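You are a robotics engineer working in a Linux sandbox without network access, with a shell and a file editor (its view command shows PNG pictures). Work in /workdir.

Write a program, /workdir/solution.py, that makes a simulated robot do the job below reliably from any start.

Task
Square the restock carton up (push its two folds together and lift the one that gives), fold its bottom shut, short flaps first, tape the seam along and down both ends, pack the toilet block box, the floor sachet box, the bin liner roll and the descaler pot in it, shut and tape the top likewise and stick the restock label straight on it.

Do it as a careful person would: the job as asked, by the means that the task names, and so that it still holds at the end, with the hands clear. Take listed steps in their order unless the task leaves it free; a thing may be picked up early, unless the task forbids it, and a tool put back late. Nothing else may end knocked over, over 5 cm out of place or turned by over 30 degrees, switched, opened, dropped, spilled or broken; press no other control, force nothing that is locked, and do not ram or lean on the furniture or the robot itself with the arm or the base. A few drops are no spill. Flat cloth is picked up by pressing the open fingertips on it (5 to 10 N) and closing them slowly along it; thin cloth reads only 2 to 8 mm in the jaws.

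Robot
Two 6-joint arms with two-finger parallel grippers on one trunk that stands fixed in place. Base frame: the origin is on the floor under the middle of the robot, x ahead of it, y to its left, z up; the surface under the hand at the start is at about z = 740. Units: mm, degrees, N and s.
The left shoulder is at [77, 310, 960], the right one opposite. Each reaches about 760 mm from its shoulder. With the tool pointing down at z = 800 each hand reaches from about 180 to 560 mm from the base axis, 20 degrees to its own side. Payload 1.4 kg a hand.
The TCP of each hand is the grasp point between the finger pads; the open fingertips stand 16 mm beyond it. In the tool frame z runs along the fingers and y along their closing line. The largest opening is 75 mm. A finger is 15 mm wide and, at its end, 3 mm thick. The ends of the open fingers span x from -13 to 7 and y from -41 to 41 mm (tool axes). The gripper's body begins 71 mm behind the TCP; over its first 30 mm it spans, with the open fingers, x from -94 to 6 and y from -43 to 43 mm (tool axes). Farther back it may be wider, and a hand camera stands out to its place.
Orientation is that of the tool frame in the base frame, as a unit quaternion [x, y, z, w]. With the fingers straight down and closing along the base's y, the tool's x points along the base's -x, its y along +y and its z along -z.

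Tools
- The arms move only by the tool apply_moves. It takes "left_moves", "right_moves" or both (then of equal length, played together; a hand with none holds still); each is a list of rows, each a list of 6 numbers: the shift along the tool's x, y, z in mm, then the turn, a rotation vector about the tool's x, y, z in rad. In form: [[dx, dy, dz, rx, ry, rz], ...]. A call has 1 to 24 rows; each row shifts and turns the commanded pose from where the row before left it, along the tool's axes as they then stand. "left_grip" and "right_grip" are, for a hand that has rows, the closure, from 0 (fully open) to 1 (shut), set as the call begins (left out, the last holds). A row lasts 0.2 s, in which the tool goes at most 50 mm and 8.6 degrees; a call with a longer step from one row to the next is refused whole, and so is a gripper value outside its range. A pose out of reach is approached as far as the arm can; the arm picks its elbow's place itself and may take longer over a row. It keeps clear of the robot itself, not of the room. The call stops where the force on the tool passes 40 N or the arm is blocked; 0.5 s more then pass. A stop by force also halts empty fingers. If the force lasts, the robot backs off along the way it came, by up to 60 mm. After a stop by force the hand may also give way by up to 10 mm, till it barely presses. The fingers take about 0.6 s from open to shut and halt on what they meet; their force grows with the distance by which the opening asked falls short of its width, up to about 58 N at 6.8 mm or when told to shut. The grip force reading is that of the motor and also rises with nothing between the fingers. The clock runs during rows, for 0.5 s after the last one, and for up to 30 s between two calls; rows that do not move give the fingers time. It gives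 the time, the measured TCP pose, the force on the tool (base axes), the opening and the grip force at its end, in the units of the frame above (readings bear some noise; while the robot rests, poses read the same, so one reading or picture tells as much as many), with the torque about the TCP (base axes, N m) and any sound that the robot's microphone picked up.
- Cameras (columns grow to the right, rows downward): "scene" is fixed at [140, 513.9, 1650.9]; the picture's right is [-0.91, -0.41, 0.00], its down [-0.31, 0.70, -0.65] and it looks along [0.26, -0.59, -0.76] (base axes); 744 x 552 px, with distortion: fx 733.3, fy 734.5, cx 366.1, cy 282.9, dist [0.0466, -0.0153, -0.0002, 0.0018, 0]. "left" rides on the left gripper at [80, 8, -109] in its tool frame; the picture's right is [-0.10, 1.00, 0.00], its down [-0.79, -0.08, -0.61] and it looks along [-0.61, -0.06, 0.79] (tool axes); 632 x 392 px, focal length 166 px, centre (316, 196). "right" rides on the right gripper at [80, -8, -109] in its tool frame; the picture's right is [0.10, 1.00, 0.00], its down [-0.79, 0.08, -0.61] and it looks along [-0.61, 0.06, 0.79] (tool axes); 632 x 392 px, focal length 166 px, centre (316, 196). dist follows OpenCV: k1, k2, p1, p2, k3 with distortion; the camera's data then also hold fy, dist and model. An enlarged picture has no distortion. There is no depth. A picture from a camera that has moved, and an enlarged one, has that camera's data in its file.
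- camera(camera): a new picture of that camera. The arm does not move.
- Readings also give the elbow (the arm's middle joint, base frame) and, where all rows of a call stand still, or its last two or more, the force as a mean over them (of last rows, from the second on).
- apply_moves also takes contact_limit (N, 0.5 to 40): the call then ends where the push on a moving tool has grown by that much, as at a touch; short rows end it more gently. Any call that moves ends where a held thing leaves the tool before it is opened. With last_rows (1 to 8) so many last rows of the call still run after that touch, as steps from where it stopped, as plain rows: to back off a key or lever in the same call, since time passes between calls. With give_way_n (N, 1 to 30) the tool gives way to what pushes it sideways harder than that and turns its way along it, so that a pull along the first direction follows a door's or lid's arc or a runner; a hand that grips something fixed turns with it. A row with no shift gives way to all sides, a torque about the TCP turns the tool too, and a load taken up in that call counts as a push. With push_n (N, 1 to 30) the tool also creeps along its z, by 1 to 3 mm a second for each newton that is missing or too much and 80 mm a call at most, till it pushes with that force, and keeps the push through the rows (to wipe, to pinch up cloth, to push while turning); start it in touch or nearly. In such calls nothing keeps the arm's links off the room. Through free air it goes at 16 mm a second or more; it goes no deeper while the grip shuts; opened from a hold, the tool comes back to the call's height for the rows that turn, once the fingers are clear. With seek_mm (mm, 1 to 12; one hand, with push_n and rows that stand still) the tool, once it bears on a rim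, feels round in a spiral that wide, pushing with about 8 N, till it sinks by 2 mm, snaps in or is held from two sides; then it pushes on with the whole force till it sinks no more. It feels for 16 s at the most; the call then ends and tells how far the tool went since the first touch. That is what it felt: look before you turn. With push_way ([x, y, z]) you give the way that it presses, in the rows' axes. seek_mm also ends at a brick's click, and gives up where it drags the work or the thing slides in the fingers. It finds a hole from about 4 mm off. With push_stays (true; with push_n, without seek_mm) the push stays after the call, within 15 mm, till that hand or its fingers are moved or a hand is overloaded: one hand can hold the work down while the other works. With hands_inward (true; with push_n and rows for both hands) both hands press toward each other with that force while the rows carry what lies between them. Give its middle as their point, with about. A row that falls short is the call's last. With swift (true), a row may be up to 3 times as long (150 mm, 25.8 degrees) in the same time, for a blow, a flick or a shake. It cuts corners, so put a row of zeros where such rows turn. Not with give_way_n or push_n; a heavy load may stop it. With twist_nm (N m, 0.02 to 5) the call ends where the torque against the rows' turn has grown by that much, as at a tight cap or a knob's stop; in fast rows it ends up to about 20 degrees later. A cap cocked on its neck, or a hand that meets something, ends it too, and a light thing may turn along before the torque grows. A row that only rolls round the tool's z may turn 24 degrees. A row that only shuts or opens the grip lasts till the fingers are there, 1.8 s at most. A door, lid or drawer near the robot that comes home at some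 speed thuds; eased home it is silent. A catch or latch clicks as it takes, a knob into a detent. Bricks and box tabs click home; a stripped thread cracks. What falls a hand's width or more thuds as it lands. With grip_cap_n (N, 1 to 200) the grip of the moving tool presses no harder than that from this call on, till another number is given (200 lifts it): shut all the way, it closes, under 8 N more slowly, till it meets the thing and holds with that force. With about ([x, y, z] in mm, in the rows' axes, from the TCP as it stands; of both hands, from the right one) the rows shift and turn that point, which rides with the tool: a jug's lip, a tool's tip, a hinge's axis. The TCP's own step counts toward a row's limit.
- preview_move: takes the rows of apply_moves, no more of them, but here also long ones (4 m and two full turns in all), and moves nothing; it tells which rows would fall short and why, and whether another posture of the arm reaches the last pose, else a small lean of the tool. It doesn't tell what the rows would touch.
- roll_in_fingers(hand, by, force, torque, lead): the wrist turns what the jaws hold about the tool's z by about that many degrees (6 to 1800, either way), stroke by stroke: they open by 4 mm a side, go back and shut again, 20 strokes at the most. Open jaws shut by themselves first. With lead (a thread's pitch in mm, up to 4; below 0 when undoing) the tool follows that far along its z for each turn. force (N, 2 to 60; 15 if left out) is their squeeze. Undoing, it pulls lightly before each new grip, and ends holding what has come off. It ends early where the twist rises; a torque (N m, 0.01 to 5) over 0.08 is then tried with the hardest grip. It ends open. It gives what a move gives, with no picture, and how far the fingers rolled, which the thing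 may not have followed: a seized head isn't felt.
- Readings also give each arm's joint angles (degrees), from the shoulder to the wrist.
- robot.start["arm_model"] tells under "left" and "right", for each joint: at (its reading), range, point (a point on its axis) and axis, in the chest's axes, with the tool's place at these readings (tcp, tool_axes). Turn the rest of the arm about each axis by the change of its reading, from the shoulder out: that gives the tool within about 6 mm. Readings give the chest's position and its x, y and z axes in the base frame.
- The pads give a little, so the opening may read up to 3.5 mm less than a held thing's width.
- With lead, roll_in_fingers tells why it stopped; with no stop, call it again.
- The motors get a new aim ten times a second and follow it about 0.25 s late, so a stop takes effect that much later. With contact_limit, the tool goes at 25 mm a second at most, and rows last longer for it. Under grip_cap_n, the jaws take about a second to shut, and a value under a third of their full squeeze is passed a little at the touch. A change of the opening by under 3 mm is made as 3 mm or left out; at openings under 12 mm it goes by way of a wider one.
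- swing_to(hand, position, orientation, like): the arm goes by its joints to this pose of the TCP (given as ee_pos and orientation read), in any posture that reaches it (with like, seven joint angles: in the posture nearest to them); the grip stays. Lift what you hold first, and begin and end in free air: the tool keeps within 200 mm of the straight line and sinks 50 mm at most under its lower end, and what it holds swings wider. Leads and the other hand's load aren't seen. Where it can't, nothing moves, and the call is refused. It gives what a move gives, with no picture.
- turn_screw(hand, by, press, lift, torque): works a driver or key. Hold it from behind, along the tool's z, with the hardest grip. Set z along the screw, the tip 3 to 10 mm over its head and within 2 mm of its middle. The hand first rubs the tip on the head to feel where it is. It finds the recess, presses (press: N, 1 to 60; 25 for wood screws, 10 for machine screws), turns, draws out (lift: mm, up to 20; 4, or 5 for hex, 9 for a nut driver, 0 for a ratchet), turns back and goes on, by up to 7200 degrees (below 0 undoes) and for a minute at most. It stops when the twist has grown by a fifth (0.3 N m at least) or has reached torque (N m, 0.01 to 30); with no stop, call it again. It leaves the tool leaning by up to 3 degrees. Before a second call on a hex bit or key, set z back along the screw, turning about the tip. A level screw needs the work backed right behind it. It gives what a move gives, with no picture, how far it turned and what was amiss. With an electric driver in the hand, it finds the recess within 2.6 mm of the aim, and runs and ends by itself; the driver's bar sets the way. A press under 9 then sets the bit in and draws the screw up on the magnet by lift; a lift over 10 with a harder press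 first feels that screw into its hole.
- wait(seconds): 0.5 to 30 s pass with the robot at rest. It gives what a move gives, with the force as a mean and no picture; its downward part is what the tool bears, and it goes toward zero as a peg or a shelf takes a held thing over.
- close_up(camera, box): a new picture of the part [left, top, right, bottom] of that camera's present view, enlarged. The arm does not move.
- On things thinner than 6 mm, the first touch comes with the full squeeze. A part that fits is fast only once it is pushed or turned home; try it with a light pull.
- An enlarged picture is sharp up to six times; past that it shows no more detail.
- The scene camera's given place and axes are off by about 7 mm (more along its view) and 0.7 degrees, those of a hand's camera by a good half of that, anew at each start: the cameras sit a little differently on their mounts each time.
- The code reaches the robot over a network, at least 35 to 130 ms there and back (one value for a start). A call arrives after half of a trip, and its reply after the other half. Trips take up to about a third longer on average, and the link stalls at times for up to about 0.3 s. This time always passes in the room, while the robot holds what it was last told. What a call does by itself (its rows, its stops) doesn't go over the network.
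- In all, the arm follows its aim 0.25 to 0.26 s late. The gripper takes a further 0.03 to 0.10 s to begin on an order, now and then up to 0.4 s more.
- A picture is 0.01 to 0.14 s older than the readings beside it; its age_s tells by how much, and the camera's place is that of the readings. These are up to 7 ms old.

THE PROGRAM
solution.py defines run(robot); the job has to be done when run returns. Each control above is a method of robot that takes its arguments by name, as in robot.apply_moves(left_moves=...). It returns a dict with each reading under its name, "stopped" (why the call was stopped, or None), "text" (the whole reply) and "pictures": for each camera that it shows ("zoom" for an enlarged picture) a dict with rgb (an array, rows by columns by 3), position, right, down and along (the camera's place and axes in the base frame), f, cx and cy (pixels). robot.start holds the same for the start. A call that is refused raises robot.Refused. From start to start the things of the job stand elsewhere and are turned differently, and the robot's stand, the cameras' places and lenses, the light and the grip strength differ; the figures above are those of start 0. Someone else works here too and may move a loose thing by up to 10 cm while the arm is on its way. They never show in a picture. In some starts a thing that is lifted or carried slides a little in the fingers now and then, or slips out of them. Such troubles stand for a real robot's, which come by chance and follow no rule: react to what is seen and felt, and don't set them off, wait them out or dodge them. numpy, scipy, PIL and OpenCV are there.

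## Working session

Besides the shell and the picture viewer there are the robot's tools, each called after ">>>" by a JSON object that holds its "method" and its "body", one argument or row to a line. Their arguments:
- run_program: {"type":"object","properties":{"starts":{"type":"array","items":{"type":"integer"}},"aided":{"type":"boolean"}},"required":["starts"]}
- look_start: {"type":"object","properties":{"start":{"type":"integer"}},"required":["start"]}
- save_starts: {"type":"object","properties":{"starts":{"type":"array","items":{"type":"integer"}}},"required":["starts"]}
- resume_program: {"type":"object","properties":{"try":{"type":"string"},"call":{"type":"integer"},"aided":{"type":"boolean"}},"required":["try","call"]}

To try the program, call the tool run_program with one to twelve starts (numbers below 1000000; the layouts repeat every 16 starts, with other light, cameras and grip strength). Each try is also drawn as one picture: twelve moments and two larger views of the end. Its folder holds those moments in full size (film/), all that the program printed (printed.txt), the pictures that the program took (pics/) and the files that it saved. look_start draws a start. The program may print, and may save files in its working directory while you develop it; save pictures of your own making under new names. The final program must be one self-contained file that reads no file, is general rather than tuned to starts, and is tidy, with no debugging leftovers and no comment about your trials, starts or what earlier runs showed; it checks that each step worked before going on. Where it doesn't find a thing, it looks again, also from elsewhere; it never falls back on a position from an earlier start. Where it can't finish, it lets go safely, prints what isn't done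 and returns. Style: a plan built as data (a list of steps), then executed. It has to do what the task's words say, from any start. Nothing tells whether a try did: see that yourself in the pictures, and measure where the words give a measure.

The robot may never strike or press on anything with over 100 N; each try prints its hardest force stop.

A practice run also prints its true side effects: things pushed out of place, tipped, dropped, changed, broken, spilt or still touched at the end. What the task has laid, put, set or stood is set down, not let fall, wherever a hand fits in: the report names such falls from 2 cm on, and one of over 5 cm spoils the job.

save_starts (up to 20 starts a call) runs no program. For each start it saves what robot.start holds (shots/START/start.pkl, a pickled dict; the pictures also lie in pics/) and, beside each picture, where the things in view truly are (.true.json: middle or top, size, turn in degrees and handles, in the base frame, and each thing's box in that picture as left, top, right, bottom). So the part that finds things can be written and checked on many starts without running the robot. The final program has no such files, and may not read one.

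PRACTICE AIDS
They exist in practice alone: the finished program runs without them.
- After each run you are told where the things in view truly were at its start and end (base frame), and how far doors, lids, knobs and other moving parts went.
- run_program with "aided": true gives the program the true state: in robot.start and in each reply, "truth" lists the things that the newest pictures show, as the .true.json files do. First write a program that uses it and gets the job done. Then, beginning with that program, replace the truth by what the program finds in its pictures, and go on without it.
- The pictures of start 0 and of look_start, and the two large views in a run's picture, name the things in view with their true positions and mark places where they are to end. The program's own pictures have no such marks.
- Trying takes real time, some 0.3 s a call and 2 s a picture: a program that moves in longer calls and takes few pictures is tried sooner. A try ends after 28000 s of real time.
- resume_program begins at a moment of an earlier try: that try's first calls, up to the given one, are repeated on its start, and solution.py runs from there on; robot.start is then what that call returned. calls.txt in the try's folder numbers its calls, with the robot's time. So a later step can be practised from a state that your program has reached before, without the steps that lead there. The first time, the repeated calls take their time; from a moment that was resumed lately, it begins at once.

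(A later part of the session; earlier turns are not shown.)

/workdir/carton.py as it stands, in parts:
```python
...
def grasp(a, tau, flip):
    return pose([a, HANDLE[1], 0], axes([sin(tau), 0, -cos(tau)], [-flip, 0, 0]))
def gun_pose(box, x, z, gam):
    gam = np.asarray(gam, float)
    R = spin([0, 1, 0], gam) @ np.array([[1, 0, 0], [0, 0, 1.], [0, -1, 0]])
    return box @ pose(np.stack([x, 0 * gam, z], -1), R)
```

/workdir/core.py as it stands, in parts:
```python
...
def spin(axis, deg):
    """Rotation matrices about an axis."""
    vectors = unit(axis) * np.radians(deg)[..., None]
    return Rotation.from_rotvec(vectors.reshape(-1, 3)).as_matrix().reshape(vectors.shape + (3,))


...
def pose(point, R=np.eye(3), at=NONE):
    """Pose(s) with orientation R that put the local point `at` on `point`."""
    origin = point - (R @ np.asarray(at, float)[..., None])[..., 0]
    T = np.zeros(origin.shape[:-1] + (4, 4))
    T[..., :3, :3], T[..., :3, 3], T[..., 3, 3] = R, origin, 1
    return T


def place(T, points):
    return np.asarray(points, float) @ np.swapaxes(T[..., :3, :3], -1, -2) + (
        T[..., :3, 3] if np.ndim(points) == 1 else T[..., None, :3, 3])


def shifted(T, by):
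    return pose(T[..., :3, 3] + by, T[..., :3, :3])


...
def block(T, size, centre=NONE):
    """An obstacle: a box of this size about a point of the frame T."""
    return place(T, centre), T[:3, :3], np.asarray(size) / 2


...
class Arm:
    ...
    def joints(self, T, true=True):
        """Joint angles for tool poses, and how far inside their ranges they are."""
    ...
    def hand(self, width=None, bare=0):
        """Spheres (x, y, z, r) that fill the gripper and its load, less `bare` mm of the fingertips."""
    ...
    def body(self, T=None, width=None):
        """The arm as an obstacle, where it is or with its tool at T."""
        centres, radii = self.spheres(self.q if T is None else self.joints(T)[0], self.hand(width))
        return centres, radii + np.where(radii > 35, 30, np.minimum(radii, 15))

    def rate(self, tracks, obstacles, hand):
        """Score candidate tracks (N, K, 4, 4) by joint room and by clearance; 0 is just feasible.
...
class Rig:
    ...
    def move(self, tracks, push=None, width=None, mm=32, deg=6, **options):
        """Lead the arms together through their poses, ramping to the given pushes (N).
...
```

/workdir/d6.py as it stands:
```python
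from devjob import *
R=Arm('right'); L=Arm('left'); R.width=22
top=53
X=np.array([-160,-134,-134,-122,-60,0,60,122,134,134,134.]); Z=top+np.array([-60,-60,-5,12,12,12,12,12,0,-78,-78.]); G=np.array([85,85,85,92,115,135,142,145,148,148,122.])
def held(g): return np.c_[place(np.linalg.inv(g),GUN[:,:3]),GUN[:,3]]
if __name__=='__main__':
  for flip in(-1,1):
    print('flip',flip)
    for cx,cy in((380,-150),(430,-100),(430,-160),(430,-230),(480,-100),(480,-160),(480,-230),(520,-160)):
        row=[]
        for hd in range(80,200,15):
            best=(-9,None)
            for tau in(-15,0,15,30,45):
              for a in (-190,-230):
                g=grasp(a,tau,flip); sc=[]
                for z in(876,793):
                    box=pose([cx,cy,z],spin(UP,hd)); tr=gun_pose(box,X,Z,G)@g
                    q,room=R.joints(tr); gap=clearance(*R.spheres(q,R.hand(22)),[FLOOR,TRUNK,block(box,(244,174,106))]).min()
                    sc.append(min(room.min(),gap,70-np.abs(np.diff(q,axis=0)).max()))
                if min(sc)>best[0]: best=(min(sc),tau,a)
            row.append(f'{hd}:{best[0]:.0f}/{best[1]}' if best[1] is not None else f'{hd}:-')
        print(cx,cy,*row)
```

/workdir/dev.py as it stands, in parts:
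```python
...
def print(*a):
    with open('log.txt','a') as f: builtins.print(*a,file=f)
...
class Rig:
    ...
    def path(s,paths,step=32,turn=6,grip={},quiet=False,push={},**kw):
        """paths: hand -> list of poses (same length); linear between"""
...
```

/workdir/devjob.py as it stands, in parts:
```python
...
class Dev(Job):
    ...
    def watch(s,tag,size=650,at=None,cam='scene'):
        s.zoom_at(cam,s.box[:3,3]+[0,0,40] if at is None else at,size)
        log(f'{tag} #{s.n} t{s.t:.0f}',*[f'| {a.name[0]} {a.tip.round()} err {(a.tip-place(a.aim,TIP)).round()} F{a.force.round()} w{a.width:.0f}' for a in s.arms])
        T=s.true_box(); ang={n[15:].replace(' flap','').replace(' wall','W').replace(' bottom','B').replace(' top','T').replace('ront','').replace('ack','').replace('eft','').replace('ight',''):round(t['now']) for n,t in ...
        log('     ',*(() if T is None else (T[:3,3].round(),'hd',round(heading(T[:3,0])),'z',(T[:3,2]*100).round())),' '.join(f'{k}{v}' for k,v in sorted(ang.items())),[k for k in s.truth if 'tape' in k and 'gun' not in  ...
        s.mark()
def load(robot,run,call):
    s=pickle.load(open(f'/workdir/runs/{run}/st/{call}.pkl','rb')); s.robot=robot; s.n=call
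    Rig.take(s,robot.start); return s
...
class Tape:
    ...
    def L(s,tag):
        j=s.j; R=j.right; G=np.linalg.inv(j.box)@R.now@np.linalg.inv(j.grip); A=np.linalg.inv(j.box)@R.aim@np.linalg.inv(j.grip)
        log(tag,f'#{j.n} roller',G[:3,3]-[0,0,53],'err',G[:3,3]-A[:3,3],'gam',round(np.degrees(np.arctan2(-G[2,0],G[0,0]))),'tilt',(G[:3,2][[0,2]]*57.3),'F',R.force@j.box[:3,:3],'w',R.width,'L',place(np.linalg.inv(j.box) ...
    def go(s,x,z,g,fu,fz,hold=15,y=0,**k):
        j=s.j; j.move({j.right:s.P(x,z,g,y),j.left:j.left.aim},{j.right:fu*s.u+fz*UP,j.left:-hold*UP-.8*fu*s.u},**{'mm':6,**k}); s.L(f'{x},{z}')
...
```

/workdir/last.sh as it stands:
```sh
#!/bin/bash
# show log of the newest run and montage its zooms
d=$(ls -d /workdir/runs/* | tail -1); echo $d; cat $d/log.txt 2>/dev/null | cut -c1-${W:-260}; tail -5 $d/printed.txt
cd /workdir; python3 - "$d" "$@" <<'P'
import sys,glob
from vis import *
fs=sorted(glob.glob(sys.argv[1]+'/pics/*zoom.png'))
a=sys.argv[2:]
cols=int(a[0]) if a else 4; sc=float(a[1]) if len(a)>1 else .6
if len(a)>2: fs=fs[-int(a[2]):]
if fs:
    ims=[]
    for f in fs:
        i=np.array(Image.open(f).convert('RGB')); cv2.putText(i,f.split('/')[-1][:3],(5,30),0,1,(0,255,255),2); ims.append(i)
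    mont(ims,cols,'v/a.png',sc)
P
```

>>> {"method": "resume_program", "body": {
  "try": "038_start0",
  "call": 140,
  "aided": true
}}

```text
start 0: the program ran to its end; ended at 286 s after 22 calls; force stops 0; side effects: restock carton back bottom is still touched; restock carton front bottom is still touched; tape gun is still touched; picture: runs/040_start0/film.png
truly, at the start (base frame, mm): restock carton middle [420.0, -135.0, 742.0], turned -90.0 degrees; toilet block box middle [415.0, 100.0, 760.0], turned 28.0 degrees; restock carton inside top [375.0, -135.0, 828.0], turned -90.0 degrees; floor sachet box middle [458.0, 237.0, 758.0], turned 58.0 degrees; bin liner roll middle [613.0, -26.0, 758.0], turned -118.0 degrees; descaler pot middle [323.0, 236.0, 760.0], turned -176.0 degrees; restock label middle [595.0, 115.0, 815.0], turned -90.0 degrees; restock carton back bottom flap middle [326.0, -305.0, 752.0], turned to 0.0 degrees (shut 90.0, open 0.0); red tape gun middle [449.0, -571.0, 769.0], turned 10.0 degrees; restock carton back wall middle [420.0, -305.0, 752.0], turned to 178.0 degrees (shut 90.0, open 0.0); restock carton back top flap middle [514.0, -305.0, 752.0], turned to 0.0 degrees (shut 90.0, open 0.0); restock carton front bottom flap middle [326.0, -135.0, 742.0], turned to 0.0 degrees (shut 90.0, open 0.0)
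truly, at the end (base frame, mm): restock carton middle [325.0, -150.0, 876.0], turned -83.0 degrees; toilet block box middle [415.0, 100.0, 760.0], turned 28.0 degrees; restock carton inside top [411.0, -139.0, 921.0], turned -83.0 degrees; floor sachet box middle [458.0, 237.0, 758.0], turned 58.0 degrees; bin liner roll middle [615.0, -26.0, 758.0], turned -116.0 degrees; descaler pot middle [323.0, 236.0, 760.0], turned -176.0 degrees; restock label middle [595.0, 115.0, 815.0], turned -90.0 degrees; restock carton left bottom flap middle [401.0, -60.0, 923.0], turned to 90.0 degrees (shut 90.0, open 0.0); restock carton left wall middle [396.0, -18.0, 876.0], turned to 90.6 degrees (shut 90.0, open 0.0); red tape gun middle [299.0, -318.0, 897.0], turned 159.0 degrees; restock carton back bottom flap middle [454.0, -132.0, 927.0], turned to 89.5 degrees (shut 90.0, open 0.0); restock carton front bottom flap middle [368.0, -145.0, 927.0], turned to 90.3 degrees (shut 90.0, open 0.0); restock carton right wall middle [426.0, -259.0, 876.0], turned to 90.6 degrees (shut 90.0, open 0.0); restock carton right bottom flap middle [420.0, -217.0, 923.0], turned to 90.0 degrees (shut 90.0, open 0.0); restock carton back wall middle [497.0, -126.0, 876.0], turned to 89.4 degrees (shut 90.0, open 0.0); restock carton left top flap middle [396.0, -18.0, 786.0], turned to 0.4 degrees (shut 90.0, open 0.0)
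truly, parts that move: restock carton back bottom flap turns from 90 (shut) to 0 (open) degrees: 0 at the start, 0 to 89.5 on the way, 89.5 at the end; restock carton back wall turns from 90 (shut) to 0 (open) degrees: 178 at the start, 89.4 to 178 on the way, 89.4 at the end; restock carton back top flap turns from 90 (shut) to 0 (open) degrees: 0 at the start, -0.3 to 0.7 on the way, -0.3 at the end; restock carton front bottom flap turns from 90 (shut) to 0 (open) degrees: 0 at the start, 0 to 90.3 on the way, 90.3 at the end; restock carton left bottom flap turns from 90 (shut) to 0 (open) degrees: 90 at the start, 90 to 90 on the way, 90 at the end; restock carton right bottom flap turns from 90 (shut) to 0 (open) degrees: 90 at the start, 90 to 90 on the way, 90 at the end; restock carton left wall turns from 90 (shut) to 0 (open) degrees: 89.6 at the start, 89.6 to 90.6 on the way, 90.6 at the end; restock carton right wall turns from 90 (shut) to 0 (open) degrees: 89.6 at the start, 89.6 to 90.6 on the way, 90.6 at the end
```

```bash
cd /workdir; ./last.sh 3 .7 3
```

```text
/workdir/runs/040_start0
-134,-62 #141 roller [-136.9    1.2  -59.1] err [-2.9  1.2  2.9] gam 85 tilt [0.5 0.2] F [-3.8 -3.1 -2.3] w 21.8 L [84.4 -6.4 57.3]
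-134,-62 #142 roller [-129.4    1.9  -58.7] err [4.6 1.9 3.3] gam 84 tilt [-0.3  0.1] F [-10.4  -1.3  -2.6] w 21.8 L [81.7 -6.2 58.6]
-134,-50 #143 roller [-129.7    5.2  -52.3] err [ 4.3  5.2 -2.3] gam 84 tilt [-0.1  0.8] F [-6.4  0.3 -8.1] w 21.8 L [81.8 -6.3 58.6]
  >> 144 261.9 ['heard: rip']
-134,-35 #144 roller [-129.1    5.7  -38.1] err [ 4.9  5.7 -3.1] gam 84 tilt [-0.1  1.1] F [-7.8  0.8 -8.2] w 21.8 L [81.8 -6.3 58.6]
-134,-20 #145 roller [-129.2    5.5  -21.7] err [ 4.8  5.5 -1.7] gam 84 tilt [-0.   1.1] F [-7.5  3.  -7.5] w 21.8 L [81.8 -6.4 58.6]
  >> 146 264.3 ['heard: rip']
-134,-6 #146 roller [-128.9    6.3   -7.9] err [ 5.1  6.3 -1.9] gam 84 tilt [-0.   1.2] F [-7.8  1.1 -7.9] w 21.8 L [81.8 -6.3 58.6]
-133,4 #147 roller [-130.6    8.6   -2.9] err [ 2.4  8.6 -6.9] gam 86 tilt [-0.3  1.7] F [-3.5  0.  -7.2] w 21.8 L [83.  -6.2 58.1]
-129,10 #148 roller [-131.4   19.    -9.4] err [ -2.4  19.  -19.4] gam 88 tilt [0.8 4.2] F [-4.2 -1.6 -1.6] w 21.8 L [84.1 -6.3 57.7]
-120,12 #149 roller [-131.4   52.9  -37.6] err [-11.4  52.9 -49.6] gam 93 tilt [ 1.6 11.2] F [-3.  -0.7 -4. ] w 21.8 L [83.8 -6.7 58.4]
-105,12 #150 roller [-131.    58.7  -42. ] err [-26.   58.7 -54. ] gam 101 tilt [ 3. 12.] F [-4.9 -1.3 -4.2] w 21.8 L [83.8 -6.7 58.4]
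-90,12 #151 roller [-129.7   60.6  -40.9] err [-39.7  60.6 -52.9] gam 103 tilt [ 4.4 12.1] F [-6.6 -2.8 -3. ] w 21.8 L [83.9 -6.6 58.4]
-70,12 #152 roller [-127.2   66.5  -39.9] err [-57.2  66.5 -51.9] gam 106 tilt [ 5.6 12.6] F [-6.7  0.8 -6.3] w 21.8 L [84.8 -6.1 58.3]
-50,12 #153 roller [-124.    71.4  -43. ] err [-74.   71.4 -55. ] gam 109 tilt [ 6.9 13.6] F [-8.2  6.3 -8. ] w 21.8 L [85.8 -5.4 58. ]
  >> 154 274.7 ['heard: snap']
-30,12 #154 roller [-121.1   75.3  -41.6] err [-91.1  75.3 -53.6] gam 111 tilt [ 9.  13.4] F [-9.4  3.6 -6.6] w 21.8 L [87.3 -5.1 58.1]
-10,12 #155 roller [-117.1   79.2  -37.6] err [-107.1   79.2  -49.6] gam 113 tilt [10.5 13.6] F [-11.6   4.6  -6.2] w 21.8 L [90.7 -4.8 58.5]
end #156 t276 | l [408. -50. 935.] err [3. 8. 4.] F[-0.  4. 14.] w44 | r [ 421. -218. 1072.] err [-14. -64. -65.] F[ -2. -12.  -6.] w22
      [ 410. -135.  879.] hd 97 z [   0.   -2. -100.] bB89 bW89 fB90 lB90 lT0 lW91 rB90 rW91 
slack #157 roller [-129.1   86.7  -36.7] err [-12.    7.5   0.9] gam 115 tilt [12.  14.3] F [-0.9  4.5 -6.3] w 21.8 L [87.5 -3.6 57. ]
lift #158 roller [-129.5   88.8    3.5] err [-0.4  2.   0.2] gam 115 tilt [11.9 14.6] F [-0.   5.8 -9.3] w 21.8 L [87.6 -3.5 57. ]
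back #159 roller [-257.1    4.8   77.7] err [ 2.9  4.8 -2.3] gam 89 tilt [0.6 0.9] F [ 4.   2.3 -8.6] w 21.8 L [87.6 -3.5 57. ]
   look right 175 score 2.08 z [ 0.4  0.7 -0.6] x [-0.9  0.1 -0.4]
wall #161 t286 | l [407. -54. 933.] err [2. 4. 3.] F[-1.  3. 15.] w44 | r [ 347. -311.  932.] err [ 5. -3.  6.] F[ 2. -2. -2.] w22
      [ 411. -138.  876.] hd 97 z [   0.    0. -100.] bB90 bW89 fB90 lB90 lT0 lW91 rB90 rW91 
top #162 t286 | l [407. -54. 933.] err [2. 4. 3.] F[-1.  3. 15.] w44 | r [ 347. -311.  932.] err [ 5. -3.  6.] F[ 2. -2. -2.] w22
      [ 411. -138.  876.] hd 97 z [   0.    0. -100.] bB90 bW89 fB90 lB90 lT0 lW91 rB90 rW91 
```

View /workdir/v/a.png

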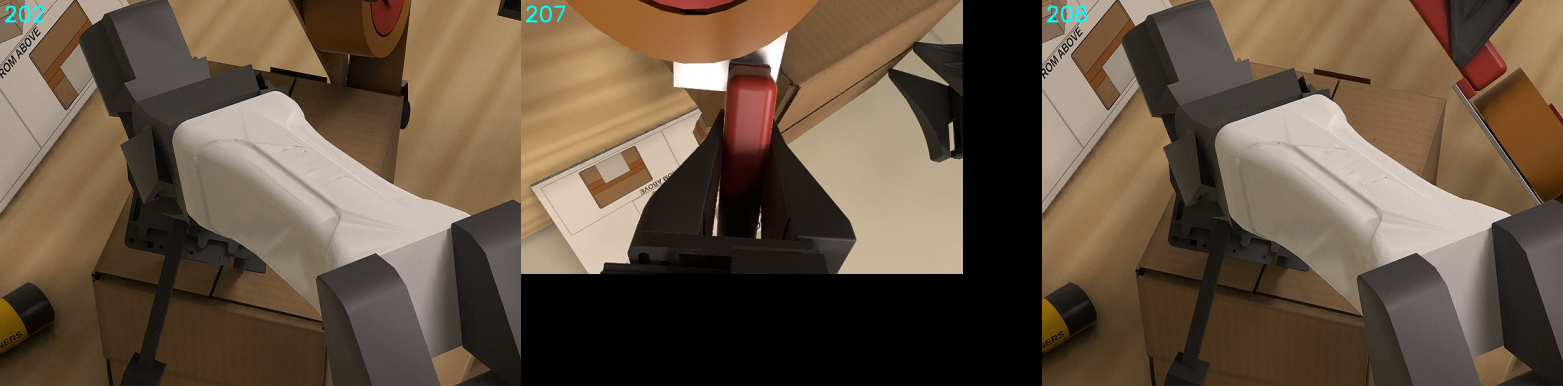

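```bash
cd /workdir; cat > solution.py <<'E'
import sys; sys.path.insert(0,'/workdir')
from devjob import *
@guard
def run(robot):
    j=load(robot,'038_start0',140); t=Tape(j)
    t.go(-131,-62,85,0,0); t.go(-130,-62,85,4,0)
    for z in (-45,-30,-12): t.go(-130,z,85,4,.7)
    t.go(-130,-4,85,1.5,.7); t.go(-128,5,86,1,.5); t.go(-120,10,88,.7,0); t.go(-112,10,90,.5,-.5); t.go(-112,10,90,0,-7,12)
    for x in (-95,-80,-60,-40,-20,0): t.go(x,10,95,.5,-7,12)
    j.watch('end',400)
    j.move({j.right:j.right.now,j.left:j.left.aim},{j.right:NONE,j.left:-15*UP}); t.L('slack')
    j.go(j.right,shifted(j.right.now,30*UP),mm=10); t.L('lift')
    j.watch('lift',300,place(j.right.now,j.right.point),cam='left')
    j.watch('top',400)
E
```

```text
(no output)
```

>>> {"method": "resume_program", "body": {
  "try": "038_start0",
  "call": 140,
  "aided": true
}}

```text
start 0: the program ran to its end; ended at 280 s after 21 calls; force stops 0; side effects: restock carton front bottom is still touched; tape gun is still touched; picture: runs/041_start0/film.png
truly, at the start (base frame, mm): restock carton middle [420.0, -135.0, 742.0], turned -90.0 degrees; toilet block box middle [415.0, 100.0, 760.0], turned 28.0 degrees; restock carton inside top [375.0, -135.0, 828.0], turned -90.0 degrees; floor sachet box middle [458.0, 237.0, 758.0], turned 58.0 degrees; bin liner roll middle [613.0, -26.0, 758.0], turned -118.0 degrees; descaler pot middle [323.0, 236.0, 760.0], turned -176.0 degrees; restock label middle [595.0, 115.0, 815.0], turned -90.0 degrees; restock carton back bottom flap middle [326.0, -305.0, 752.0], turned to 0.0 degrees (shut 90.0, open 0.0); red tape gun middle [449.0, -571.0, 769.0], turned 10.0 degrees; restock carton back wall middle [420.0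, -305.0, 752.0], turned to 178.0 degrees (shut 90.0, open 0.0); restock carton back top flap middle [514.0, -305.0, 752.0], turned to 0.0 degrees (shut 90.0, open 0.0); restock carton front bottom flap middle [326.0, -135.0, 742.0], turned to 0.0 degrees (shut 90.0, open 0.0)
truly, at the end (base frame, mm): restock carton middle [333.0, -157.0, 876.0], turned -79.0 degrees; toilet block box middle [415.0, 100.0, 760.0], turned 28.0 degrees; restock carton inside top [418.0, -141.0, 921.0], turned -79.0 degrees; floor sachet box middle [458.0, 237.0, 758.0], turned 58.0 degrees; bin liner roll middle [615.0, -26.0, 758.0], turned -116.0 degrees; descaler pot middle [323.0, 236.0, 760.0], turned -176.0 degrees; restock label middle [595.0, 115.0, 815.0], turned -90.0 degrees; restock carton left bottom flap middle [404.0, -64.0, 923.0], turned to 90.0 degrees (shut 90.0, open 0.0); restock carton left wall middle [396.0, -21.0, 876.0], turned to 89.7 degrees (shut 90.0, open 0.0); red tape gun middle [422.0, -180.0, 1114.0], turned -76.0 degrees; restock carton back bottom flap middle [461.0, -133.0, 927.0], turned to 90.0 degrees (shut 90.0, open 0.0); restock carton front bottom flap middle [375.0, -149.0, 927.0], turned to 90.3 degrees (shut 90.0, open 0.0); restock carton back wall middle [504.0, -125.0, 876.0], turned to 90.3 degrees (shut 90.0, open 0.0); restock carton left top flap middle [396.0, -22.0, 786.0], turned to 0.4 degrees (shut 90.0, open 0.0); restock carton right bottom flap middle [433.0, -218.0, 923.0], turned to 90.0 degrees (shut 90.0, open 0.0); restock carton back top flap middle [504.0, -125.0, 783.0], turned to -0.3 degrees (shut 90.0, open 0.0)
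truly, parts that move: restock carton back bottom flap turns from 90 (shut) to 0 (open) degrees: 0 at the start, 0 to 90 on the way, 90 at the end; restock carton back wall turns from 90 (shut) to 0 (open) degrees: 178 at the start, 90.3 to 178 on the way, 90.3 at the end; restock carton back top flap turns from 90 (shut) to 0 (open) degrees: 0 at the start, -0.3 to 0.5 on the way, -0.3 at the end; restock carton front bottom flap turns from 90 (shut) to 0 (open) degrees: 0 at the start, 0 to 90.3 on the way, 90.3 at the end; restock carton left bottom flap turns from 90 (shut) to 0 (open) degrees: 90 at the start, 90 to 90 on the way, 90 at the end; restock carton left wall turns from 90 (shut) to 0 (open) degrees: 89.7 at the start, 89.7 to 89.7 on the way, 89.7 at the end; restock carton left top flap turns from 90 (shut) to 0 (open) degrees: 0.4 at the start, 0.4 to 0.4 on the way, 0.4 at the end; restock carton right bottom flap turns from 90 (shut) to 0 (open) degrees: 90 at the start, 90 to 90 on the way, 90 at the end
```

```bash
cd /workdir; ./last.sh 3 .7 3
```

```text
/workdir/runs/041_start0
-131,-62 #141 roller [-136.7    0.4  -58.2] err [-5.7  0.4  3.8] gam 85 tilt [1.  0.1] F [-4.2 -3.3 -2.5] w 21.8 L [84.4 -6.4 57.3]
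-130,-62 #142 roller [-132.1    0.7  -58.5] err [-2.1  0.7  3.5] gam 85 tilt [0.4 0.1] F [-8.8 -2.3 -2.8] w 21.8 L [82.5 -6.5 58.1]
  >> 143 260.6 ['heard: rip']
-130,-45 #143 roller [-132.1    1.5  -42.9] err [-2.1  1.5  2.1] gam 85 tilt [0.7 0.1] F [-5.   2.7 -9.8] w 21.8 L [82.5 -6.8 58.2]
-130,-30 #144 roller [-132.2    0.4  -27.6] err [-2.2  0.4  2.4] gam 85 tilt [0.8 0.1] F [-5.6  0.9 -8. ] w 21.8 L [82.5 -6.8 58.2]
  >> 145 263.1 ['heard: rip']
-130,-12 #145 roller [-132.1    0.6   -9.3] err [-2.1  0.6  2.7] gam 85 tilt [ 0.7 -0. ] F [-4.3 -0.  -8.3] w 21.8 L [82.6 -6.7 58.2]
-130,-4 #146 roller [-131.4   -1.     1.3] err [-1.4 -1.   5.3] gam 85 tilt [ 0.6 -0.6] F [-1.9  0.2 -7.5] w 21.8 L [83.7 -6.5 57.9]
-128,5 #147 roller [-124.4    0.9    9.9] err [3.6 0.9 4.9] gam 86 tilt [-0.3 -0.3] F [-0.8  0.  -6.4] w 21.8 L [84.2 -5.9 57.3]
-120,10 #148 roller [-112.2    2.3   13.4] err [7.8 2.3 3.4] gam 87 tilt [-0.8 -0.1] F [-0.3  1.3 -8.4] w 21.8 L [84.3 -6.  57.4]
-112,10 #149 roller [-105.8    2.4   12.8] err [6.2 2.4 2.8] gam 89 tilt [-0.3  0.1] F [-2.5 -2.7 -1. ] w 21.8 L [84.1 -6.  57.4]
  >> 150 268.6 ['heard: rip']
-112,10 #150 roller [-107.8    5.5    9.9] err [ 4.2  5.5 -0.1] gam 89 tilt [-0.1  0.9] F [-1.4 -3.6  5.5] w 21.8 L [84.1 -5.8 58. ]
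  >> 151 270.4 ['heard: rip']
-95,10 #151 roller [-96.4   3.5   9.6] err [-1.4  3.5 -0.4] gam 95 tilt [0.3 0.5] F [-2.7 -3.3  3.9] w 21.8 L [83.8 -5.6 58.1]
-80,10 #152 roller [-81.1   3.8   9.7] err [-1.1  3.8 -0.3] gam 95 tilt [0.1 0.5] F [-1.2 -0.8  3. ] w 21.8 L [83.7 -5.8 58.2]
  >> 153 272.9 ['heard: rip']
-60,10 #153 roller [-62.1   4.9   9.7] err [-2.1  4.9 -0.3] gam 95 tilt [0.2 0.5] F [-1.8 -0.4  3. ] w 21.8 L [83.7 -5.7 58.2]
  >> 154 274.2 ['heard: rip']
-40,10 #154 roller [-42.7   3.    9.9] err [-2.7  3.  -0.1] gam 95 tilt [0.6 0.5] F [-2.7  3.3  1.1] w 21.8 L [83.7 -5.7 58.2]
  >> 155 275.6 ['heard: rip']
-20,10 #155 roller [-23.4   2.   10. ] err [-3.4  2.  -0. ] gam 95 tilt [0.3 0.6] F [-2.7  3.  -0.2] w 21.8 L [83.7 -5.7 58.2]
  >> 156 277.0 ['heard: rip']
0,10 #156 roller [-2.5  1.  10.2] err [-2.5  1.   0.2] gam 95 tilt [0.4 0.3] F [-2.2  1.9  1.6] w 21.8 L [83.7 -5.7 58.2]
end #157 t277 | l [410. -57. 935.] err [5. 1. 4.] F[-0.  3. 10.] w44 | r [ 436. -156. 1135.] err [ 0. -2.  0.] F[-2. -2.  2.] w22
      [ 419. -141.  876.] hd 101 z [   1.    0. -100.] bB90 bT0 bW90 fB90 lB90 lT0 lW90 rB90 
slack #158 roller [-0.8  0.6 11.5] err [ 1.7 -0.4  1.3] gam 95 tilt [0.6 0.1] F [-1.4  1.5 -5.6] w 21.8 L [85.  -5.  56.9]
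lift #159 roller [ 0.8  3.1 39.5] err [ 1.5  2.5 -2.1] gam 94 tilt [0.9 0.8] F [-2.2  0.2 -5.1] w 21.8 L [84.9 -5.  56.9]
lift #160 t280 | l [409. -56. 933.] err [4. 2. 3.] F[-0.  2. 14.] w44 | r [ 435. -156. 1164.] err [-0.  0. -2.] F[ 0. -2. -5.] w22
      [ 419. -141.  876.] hd 101 z [   1.    0. -100.] bB90 bT0 bW90 fB90 lB90 lT0 lW90 rB90 
top #161 t280 | l [409. -56. 933.] err [4. 2. 3.] F[-0.  2. 14.] w44 | r [ 435. -156. 1164.] err [-0.  0. -2.] F[ 0. -2. -5.] w22
      [ 419. -141.  876.] hd 101 z [   1.    0. -100.] bB90 bT0 bW90 fB90 lB90 lT0 lW90 rB90 
```

View /workdir/v/a.png

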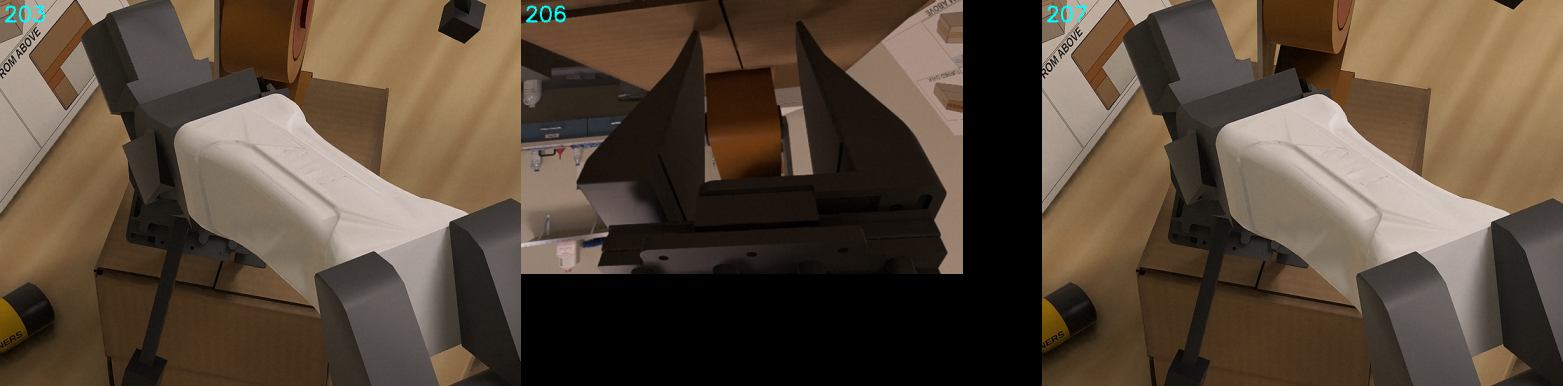

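```bash
cd /workdir
cat > d7.py <<'E'
from d6 import *
import time
R.held=None
def study(cx,cy,hd,z,tau,gam,a=-195,x0=60):
    g=grasp(a,tau,-1); R.held=held(g)
    box=pose([cx,cy,z],spin(UP,hd))
    X=np.array([x0,118,134,134,134.]); Z=53+np.array([12,12,0,-62,-62.]); G=np.array([gam-12,gam-5,gam,gam,gam-20])
    tr=gun_pose(box,X,Z,G)@g; room=R.joints(tr)[1].min()
    obs=[FLOOR,TRUNK,block(box,(244,174,106))]+[R.body(T,22) for T in tr]
    best=(-9,)
    for x,y in((-90,-60),(-30,-60),(30,-60),(95,-62),(-90,0),(-30,0),(-60,60),(20,62),(95,62)):
        T=pose(place(box,[x,y,56]),STANCES[::2],TIP)
        sc=L.rate(T[:,None],[obs],L.hand(0,20)); k=sc.argmax()
        if sc[k]>best[0]: best=(round(sc[k],1),x,y,T[k,:3,2].round(1))
    return round(room),best
if __name__=='__main__':
  for cx,cy,hd in((430,-160,95),(430,-160,110),(430,-160,125),(480,-160,100),(480,-160,120),(430,-230,110),(430,-100,110)):
    for z in(876,793):
        print(cx,cy,hd,z,*[study(cx,cy,hd,z,15,g,x0=118) for g in(148,165)])
E
time python3 d7.py
```

```text
430 -160 95 876 (14, (np.float64(-0.8), -60, 60, array([1. , 0. , 0.1]))) (9, (np.float64(-1.0), -90, -60, array([ 0.3, -0.5, -0.8])))
430 -160 95 793 (14, (np.float64(-0.7), -60, 60, array([ 1. , -0.2,  0.1]))) (9, (np.float64(-1.0), -90, -60, array([ 0.1, -0.6, -0.8])))
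430 -160 110 876 (21, (np.float64(-1.0), -90, -60, array([ 0.3, -0.5, -0.8]))) (15, (np.float64(-1.0), -90, -60, array([ 0.3, -0.5, -0.8])))
430 -160 110 793 (21, (np.float64(-0.7), 95, -62, array([-0.2, -0.9, -0.3]))) (15, (np.float64(-1.0), -90, -60, array([ 0.1, -0.6, -0.8])))
430 -160 125 876 (28, (np.float64(0.8), 95, -62, array([-0.1, -0.7, -0.7]))) (22, (np.float64(0.8), 95, -62, array([-0.1, -0.7, -0.7])))
430 -160 125 793 (28, (np.float64(1.1), 95, -62, array([-0.1, -0.6, -0.8]))) (15, (np.float64(1.4), 30, -60, array([ 0.4, -0.2, -0.9])))
480 -160 100 876 (21, (np.float64(-0.6), 20, 62, array([1. , 0.2, 0.1]))) (16, (np.float64(-1.0), -90, -60, array([ 0.3, -0.7, -0.7])))
480 -160 100 793 (21, (np.float64(-0.7), 20, 62, array([1. , 0.2, 0.1]))) (16, (np.float64(-1.0), -90, -60, array([ 0.2, -0.7, -0.7])))
480 -160 120 876 (33, (np.float64(-0.0), 95, -62, array([ 0.1, -0.9, -0.3]))) (26, (np.float64(0.5), 95, -62, array([ 0.1, -0.9, -0.5])))
480 -160 120 793 (33, (np.float64(0.5), 95, -62, array([-0.1, -0.9, -0.5]))) (20, (np.float64(0.8), 95, -62, array([-0.1, -0.7, -0.7])))
430 -230 110 876 (24, (np.float64(-1.0), -90, -60, array([ 0.3, -0.7, -0.7]))) (17, (np.float64(-0.3), 95, -62, array([-0.1, -0.9, -0.5])))
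430 -230 110 793 (24, (np.float64(0.0), 95, -62, array([-0.4, -0.9, -0.3]))) (17, (np.float64(0.4), 95, -62, array([-0.1, -0.9, -0.5])))
430 -100 110 876 (19, (np.float64(-0.8), -60, 60, array([1. , 0.2, 0.1]))) (14, (np.float64(-1.0), -90, -60, array([ 0.1, -0.6, -0.8])))
430 -100 110 793 (19, (np.float64(-1.0), -90, -60, array([ 0. , -0.4, -0.9]))) (14, (np.float64(-1.0), -90, -60, array([ 0. , -0.4, -0.9])))
real	0m9.839s
user	0m9.285s
sys	0m0.675s
```

```bash
cd /workdir; cat runs/028_start0/solution.py; cat runs/028_start0/log.txt | cut -c1-220; cat runs/029_start0/solution.py | tail -8; cat runs/018_start0/solution.py
```

```text
import sys; sys.path.insert(0,'/workdir')
from devjob import *
@guard
def run(robot):
    d=pickle.load(open('/workdir/runs/018_start0/state.pkl','rb')); k=max(d['hist']); cmd,sent,lead=d['hist'][k][:3]
    j=Dev.__new__(Dev); j.robot=robot; j.left,j.right=j.arms=Arm('left'),Arm('right'); j.n=64; j.started=True; j.scene=d['scene']
    j.take(robot.wait(seconds=.5))
    for a in j.arms: a.offset,a.base=OFF0[a.name],BASE0[a.name]; a.aim,a.sent,a.lead=cmd[a.name],sent[a.name],lead[a.name]
    j.things=[easel(690),block(pose([621,115,777]),(150,120,78))]+[block(pose([x,y,760],spin(UP,w)),s) for x,y,w,s in ((415,100,28,(100,52,40)),(458,237,58,(85,48,36)),(613,-26,-118,(120,44,36)),(323,236,0,(52,52,41)))]
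    j.box=pose([426,-139,827]); j.upper=j.lower=(0,0,0,0); j.watch('start')
    T=j.true_box(); j.box=pose(T[:3,3]*[1,1,0]+[0,0,827],axes(-level(heading(T[:3,0])-90),T[:3,0]))
    j.stand_up(np.array([440,-130,100.]),876)
    j.upright(); j.mark('standing')
    j.fold_short(110)
start #66 t106 | l [348. 201. 952.] err [-1.  1. -0.] F[ 2. -1. -1.] w0 | r [ 421. -339.  958.] err [-1. -1. -0.] F[-3.  1. -1.] w40
      [ 426. -159.  828.] hd 90 z [100.   0.   2.] bB0 bT0 bW101 fB0 lB0 lW79 rB0 rT0 rW79 
   stand the carton up right 14 score 1.18 z [ 0.7  0.3 -0.7] x [ 0.2 -0.9 -0.2]
tipped #71 t120 | l [348. 202. 952.] err [-2.  1. -0.] F[ 1. -0.  0.] w0 | r [ 514. -169. 1024.] err [-2. -1. -5.] F[-5. -0. -3.] w60
      [ 516. -160.  890.] hd 87 z [ 81.  -1. -59.] bB0 bT0 bW103 fB0 lB0 lW77 rB0 rT0 rW77 
pinched #73 t122 | l [348. 202. 952.] err [-2.  1. -0.] F[ 2. -1.  0.] w0 | r [ 515. -169. 1023.] err [-1. -1. -6.] F[-2.  0.  0.] w3
      [ 526. -160.  895.] hd 85 z [ 74.  -2. -67.] bB-3 bT0 bW102 fB0 lB0 lW78 rB0 rT0 rW78 
carried #75 t126 | l [348. 202. 952.] err [-2.  1. -0.] F[ 1. -1.  1.] w0 | r [ 305. -149. 1027.] err [-4. -0. -2.] F[ 4. -1.  3.] w3
      [ 312. -147.  900.] hd 95 z [ 72.   7. -69.] bB-1 bT0 bW101 fB0 lB0 lW79 rB0 rT0 rW79 
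loose #78 t130 | l [348. 202. 952.] err [-2.  2. -0.] F[ 2. -0.  0.] w0 | r [ 432. -126. 1020.] err [-1.  1. -2.] F[-3. -2. -3.] w50
      [ 389. -136.  887.] hd 96 z [ 17.   1. -99.] bB1 bT0 bW100 fB0 lB0 lW80 rB0 rT0 rW80 
free #80 t134 | l [348. 202. 952.] err [-2.  2. -0.] F[ 2. -1. -0.] w0 | r [ 532. -107. 1024.] err [ 5.  3. -3.] F[-2.  0. -0.] w49
      [ 421. -131.  877.] hd 97 z [  -1.   -1. -100.] bB-1 bT0 bW101 fB0 lB0 lT0 lW79 rB0 rW79 
== mark 80 standing
   fold a short flap left 8064 score 0.89 z [ 0.5 -0.5 -0.8] x [-0.7  0.3 -0.6]
   fold a short flap right 8064 score 0.88 z [ 0.3  0.6 -0.8] x [-0.6 -0.5 -0.6]
ready #83 t142 | l [403.  11. 988.] err [-1. -1. -2.] F[-2.  2. -1.] w0 | r [ 440. -273.  992.] err [ 2. -1.  2.] F[-0.  1.  0.] w0
      [ 430. -132.  876.] hd 98 z [   0.    0. -100.] bB-1 bW102 fB0 lB0 lT0 lW78 rB0 rT0 rW78 
fold #85 t144 | l [414. -20. 984.] err [ 4. 14. -2.] F[-5.  8. -2.] w0 | r [ 438. -241.  989.] err [  5. -14.   3.] F[ 3. -5.  3.] w0
      [ 431. -131.  876.] hd 98 z [   0.    0. -100.] bB-1 bW103 fB0 lB12 lT0 lW77 rB12 rT0 rW77 
fold #87 t146 | l [430. -49. 966.] err [17. 20. 20.] F[0. 7. 9.] w0 | r [ 449. -212.  966.] err [ 21. -20.  20.] F[ 3. -7.  9.] w0
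      [ 443. -134.  876.] hd 99 z [  -0.   -0. -100.] bB-7 bW99 fB-6 lB43 lT0 lW81 rB47 rT0 rW81 
fold #89 t148 | l [447. -67. 946.] err [33.  3. 38.] F[2. 2. 8.] w0 | r [ 457. -208.  942.] err [ 28. -16.  34.] F[-2. -5. 12.] w0
      [ 456. -140.  875.] hd 101 z [  -2.   -0. -100.] bB-5 bW93 fB-3 lB70 lT0 lW87 rB76 rT0 rW87 
free #91 t150 | l [407.  -8. 994.] err [ 1. -2.  0.] F[ 3. -4.  1.] w0 | r [ 435. -256.  993.] err [-1. -1. -1.] F[-5.  3. -3.] w0
      [ 428. -142.  876.] hd 102 z [   0.    0. -100.] bB-2 bW94 fB-1 lB34 lT0 lW86 rB37 rT0 rW86 
import sys; sys.path.insert(0,'/workdir')
from devjob import *
@guard
def run(robot):
    j=load(robot,'028_start0',80); j.box[:3,3]=[430,-132,876]
    j.fold_short(135)
import sys; sys.path.insert(0,'/workdir')
from dev import *
def run(robot):
    g=Rig(robot,('/workdir/runs/017_start0',53)); C=np.array([400,-100,820.]); Z=np.zeros(3)
    RR=frame([0.25,.35,-.85],[-1,0,0])
    def see(t,hs=['right']): g.rep(t,hs); g.zoom_at('scene',C,700); g.carton()
    B=-264
    def P(a,r=170): return np.array([423,B-r*np.cos(np.radians(a))+10,744+r*np.sin(np.radians(a))-2])
    for top in (140,):
        g.go('right',[tip(P(a),RR) for a in np.arange(95,top+1,3)],push={'right':np.array([0,0,-4.])}); see(f'over {top}')
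        g.go('right',[tip(P(a),RR) for a in np.arange(top,89,-5)]); see(f'back')
        g.go('right',[tip(P(90)+[0,-5,25],RR)],push={'right':Z}); see(f'free')
        g.go('right',[tip(P(70)+[0,-25,55],RR)]); see(f'free')
        for i in range(2):
            g.take(g.r.wait(seconds=10)); see('wait')
```

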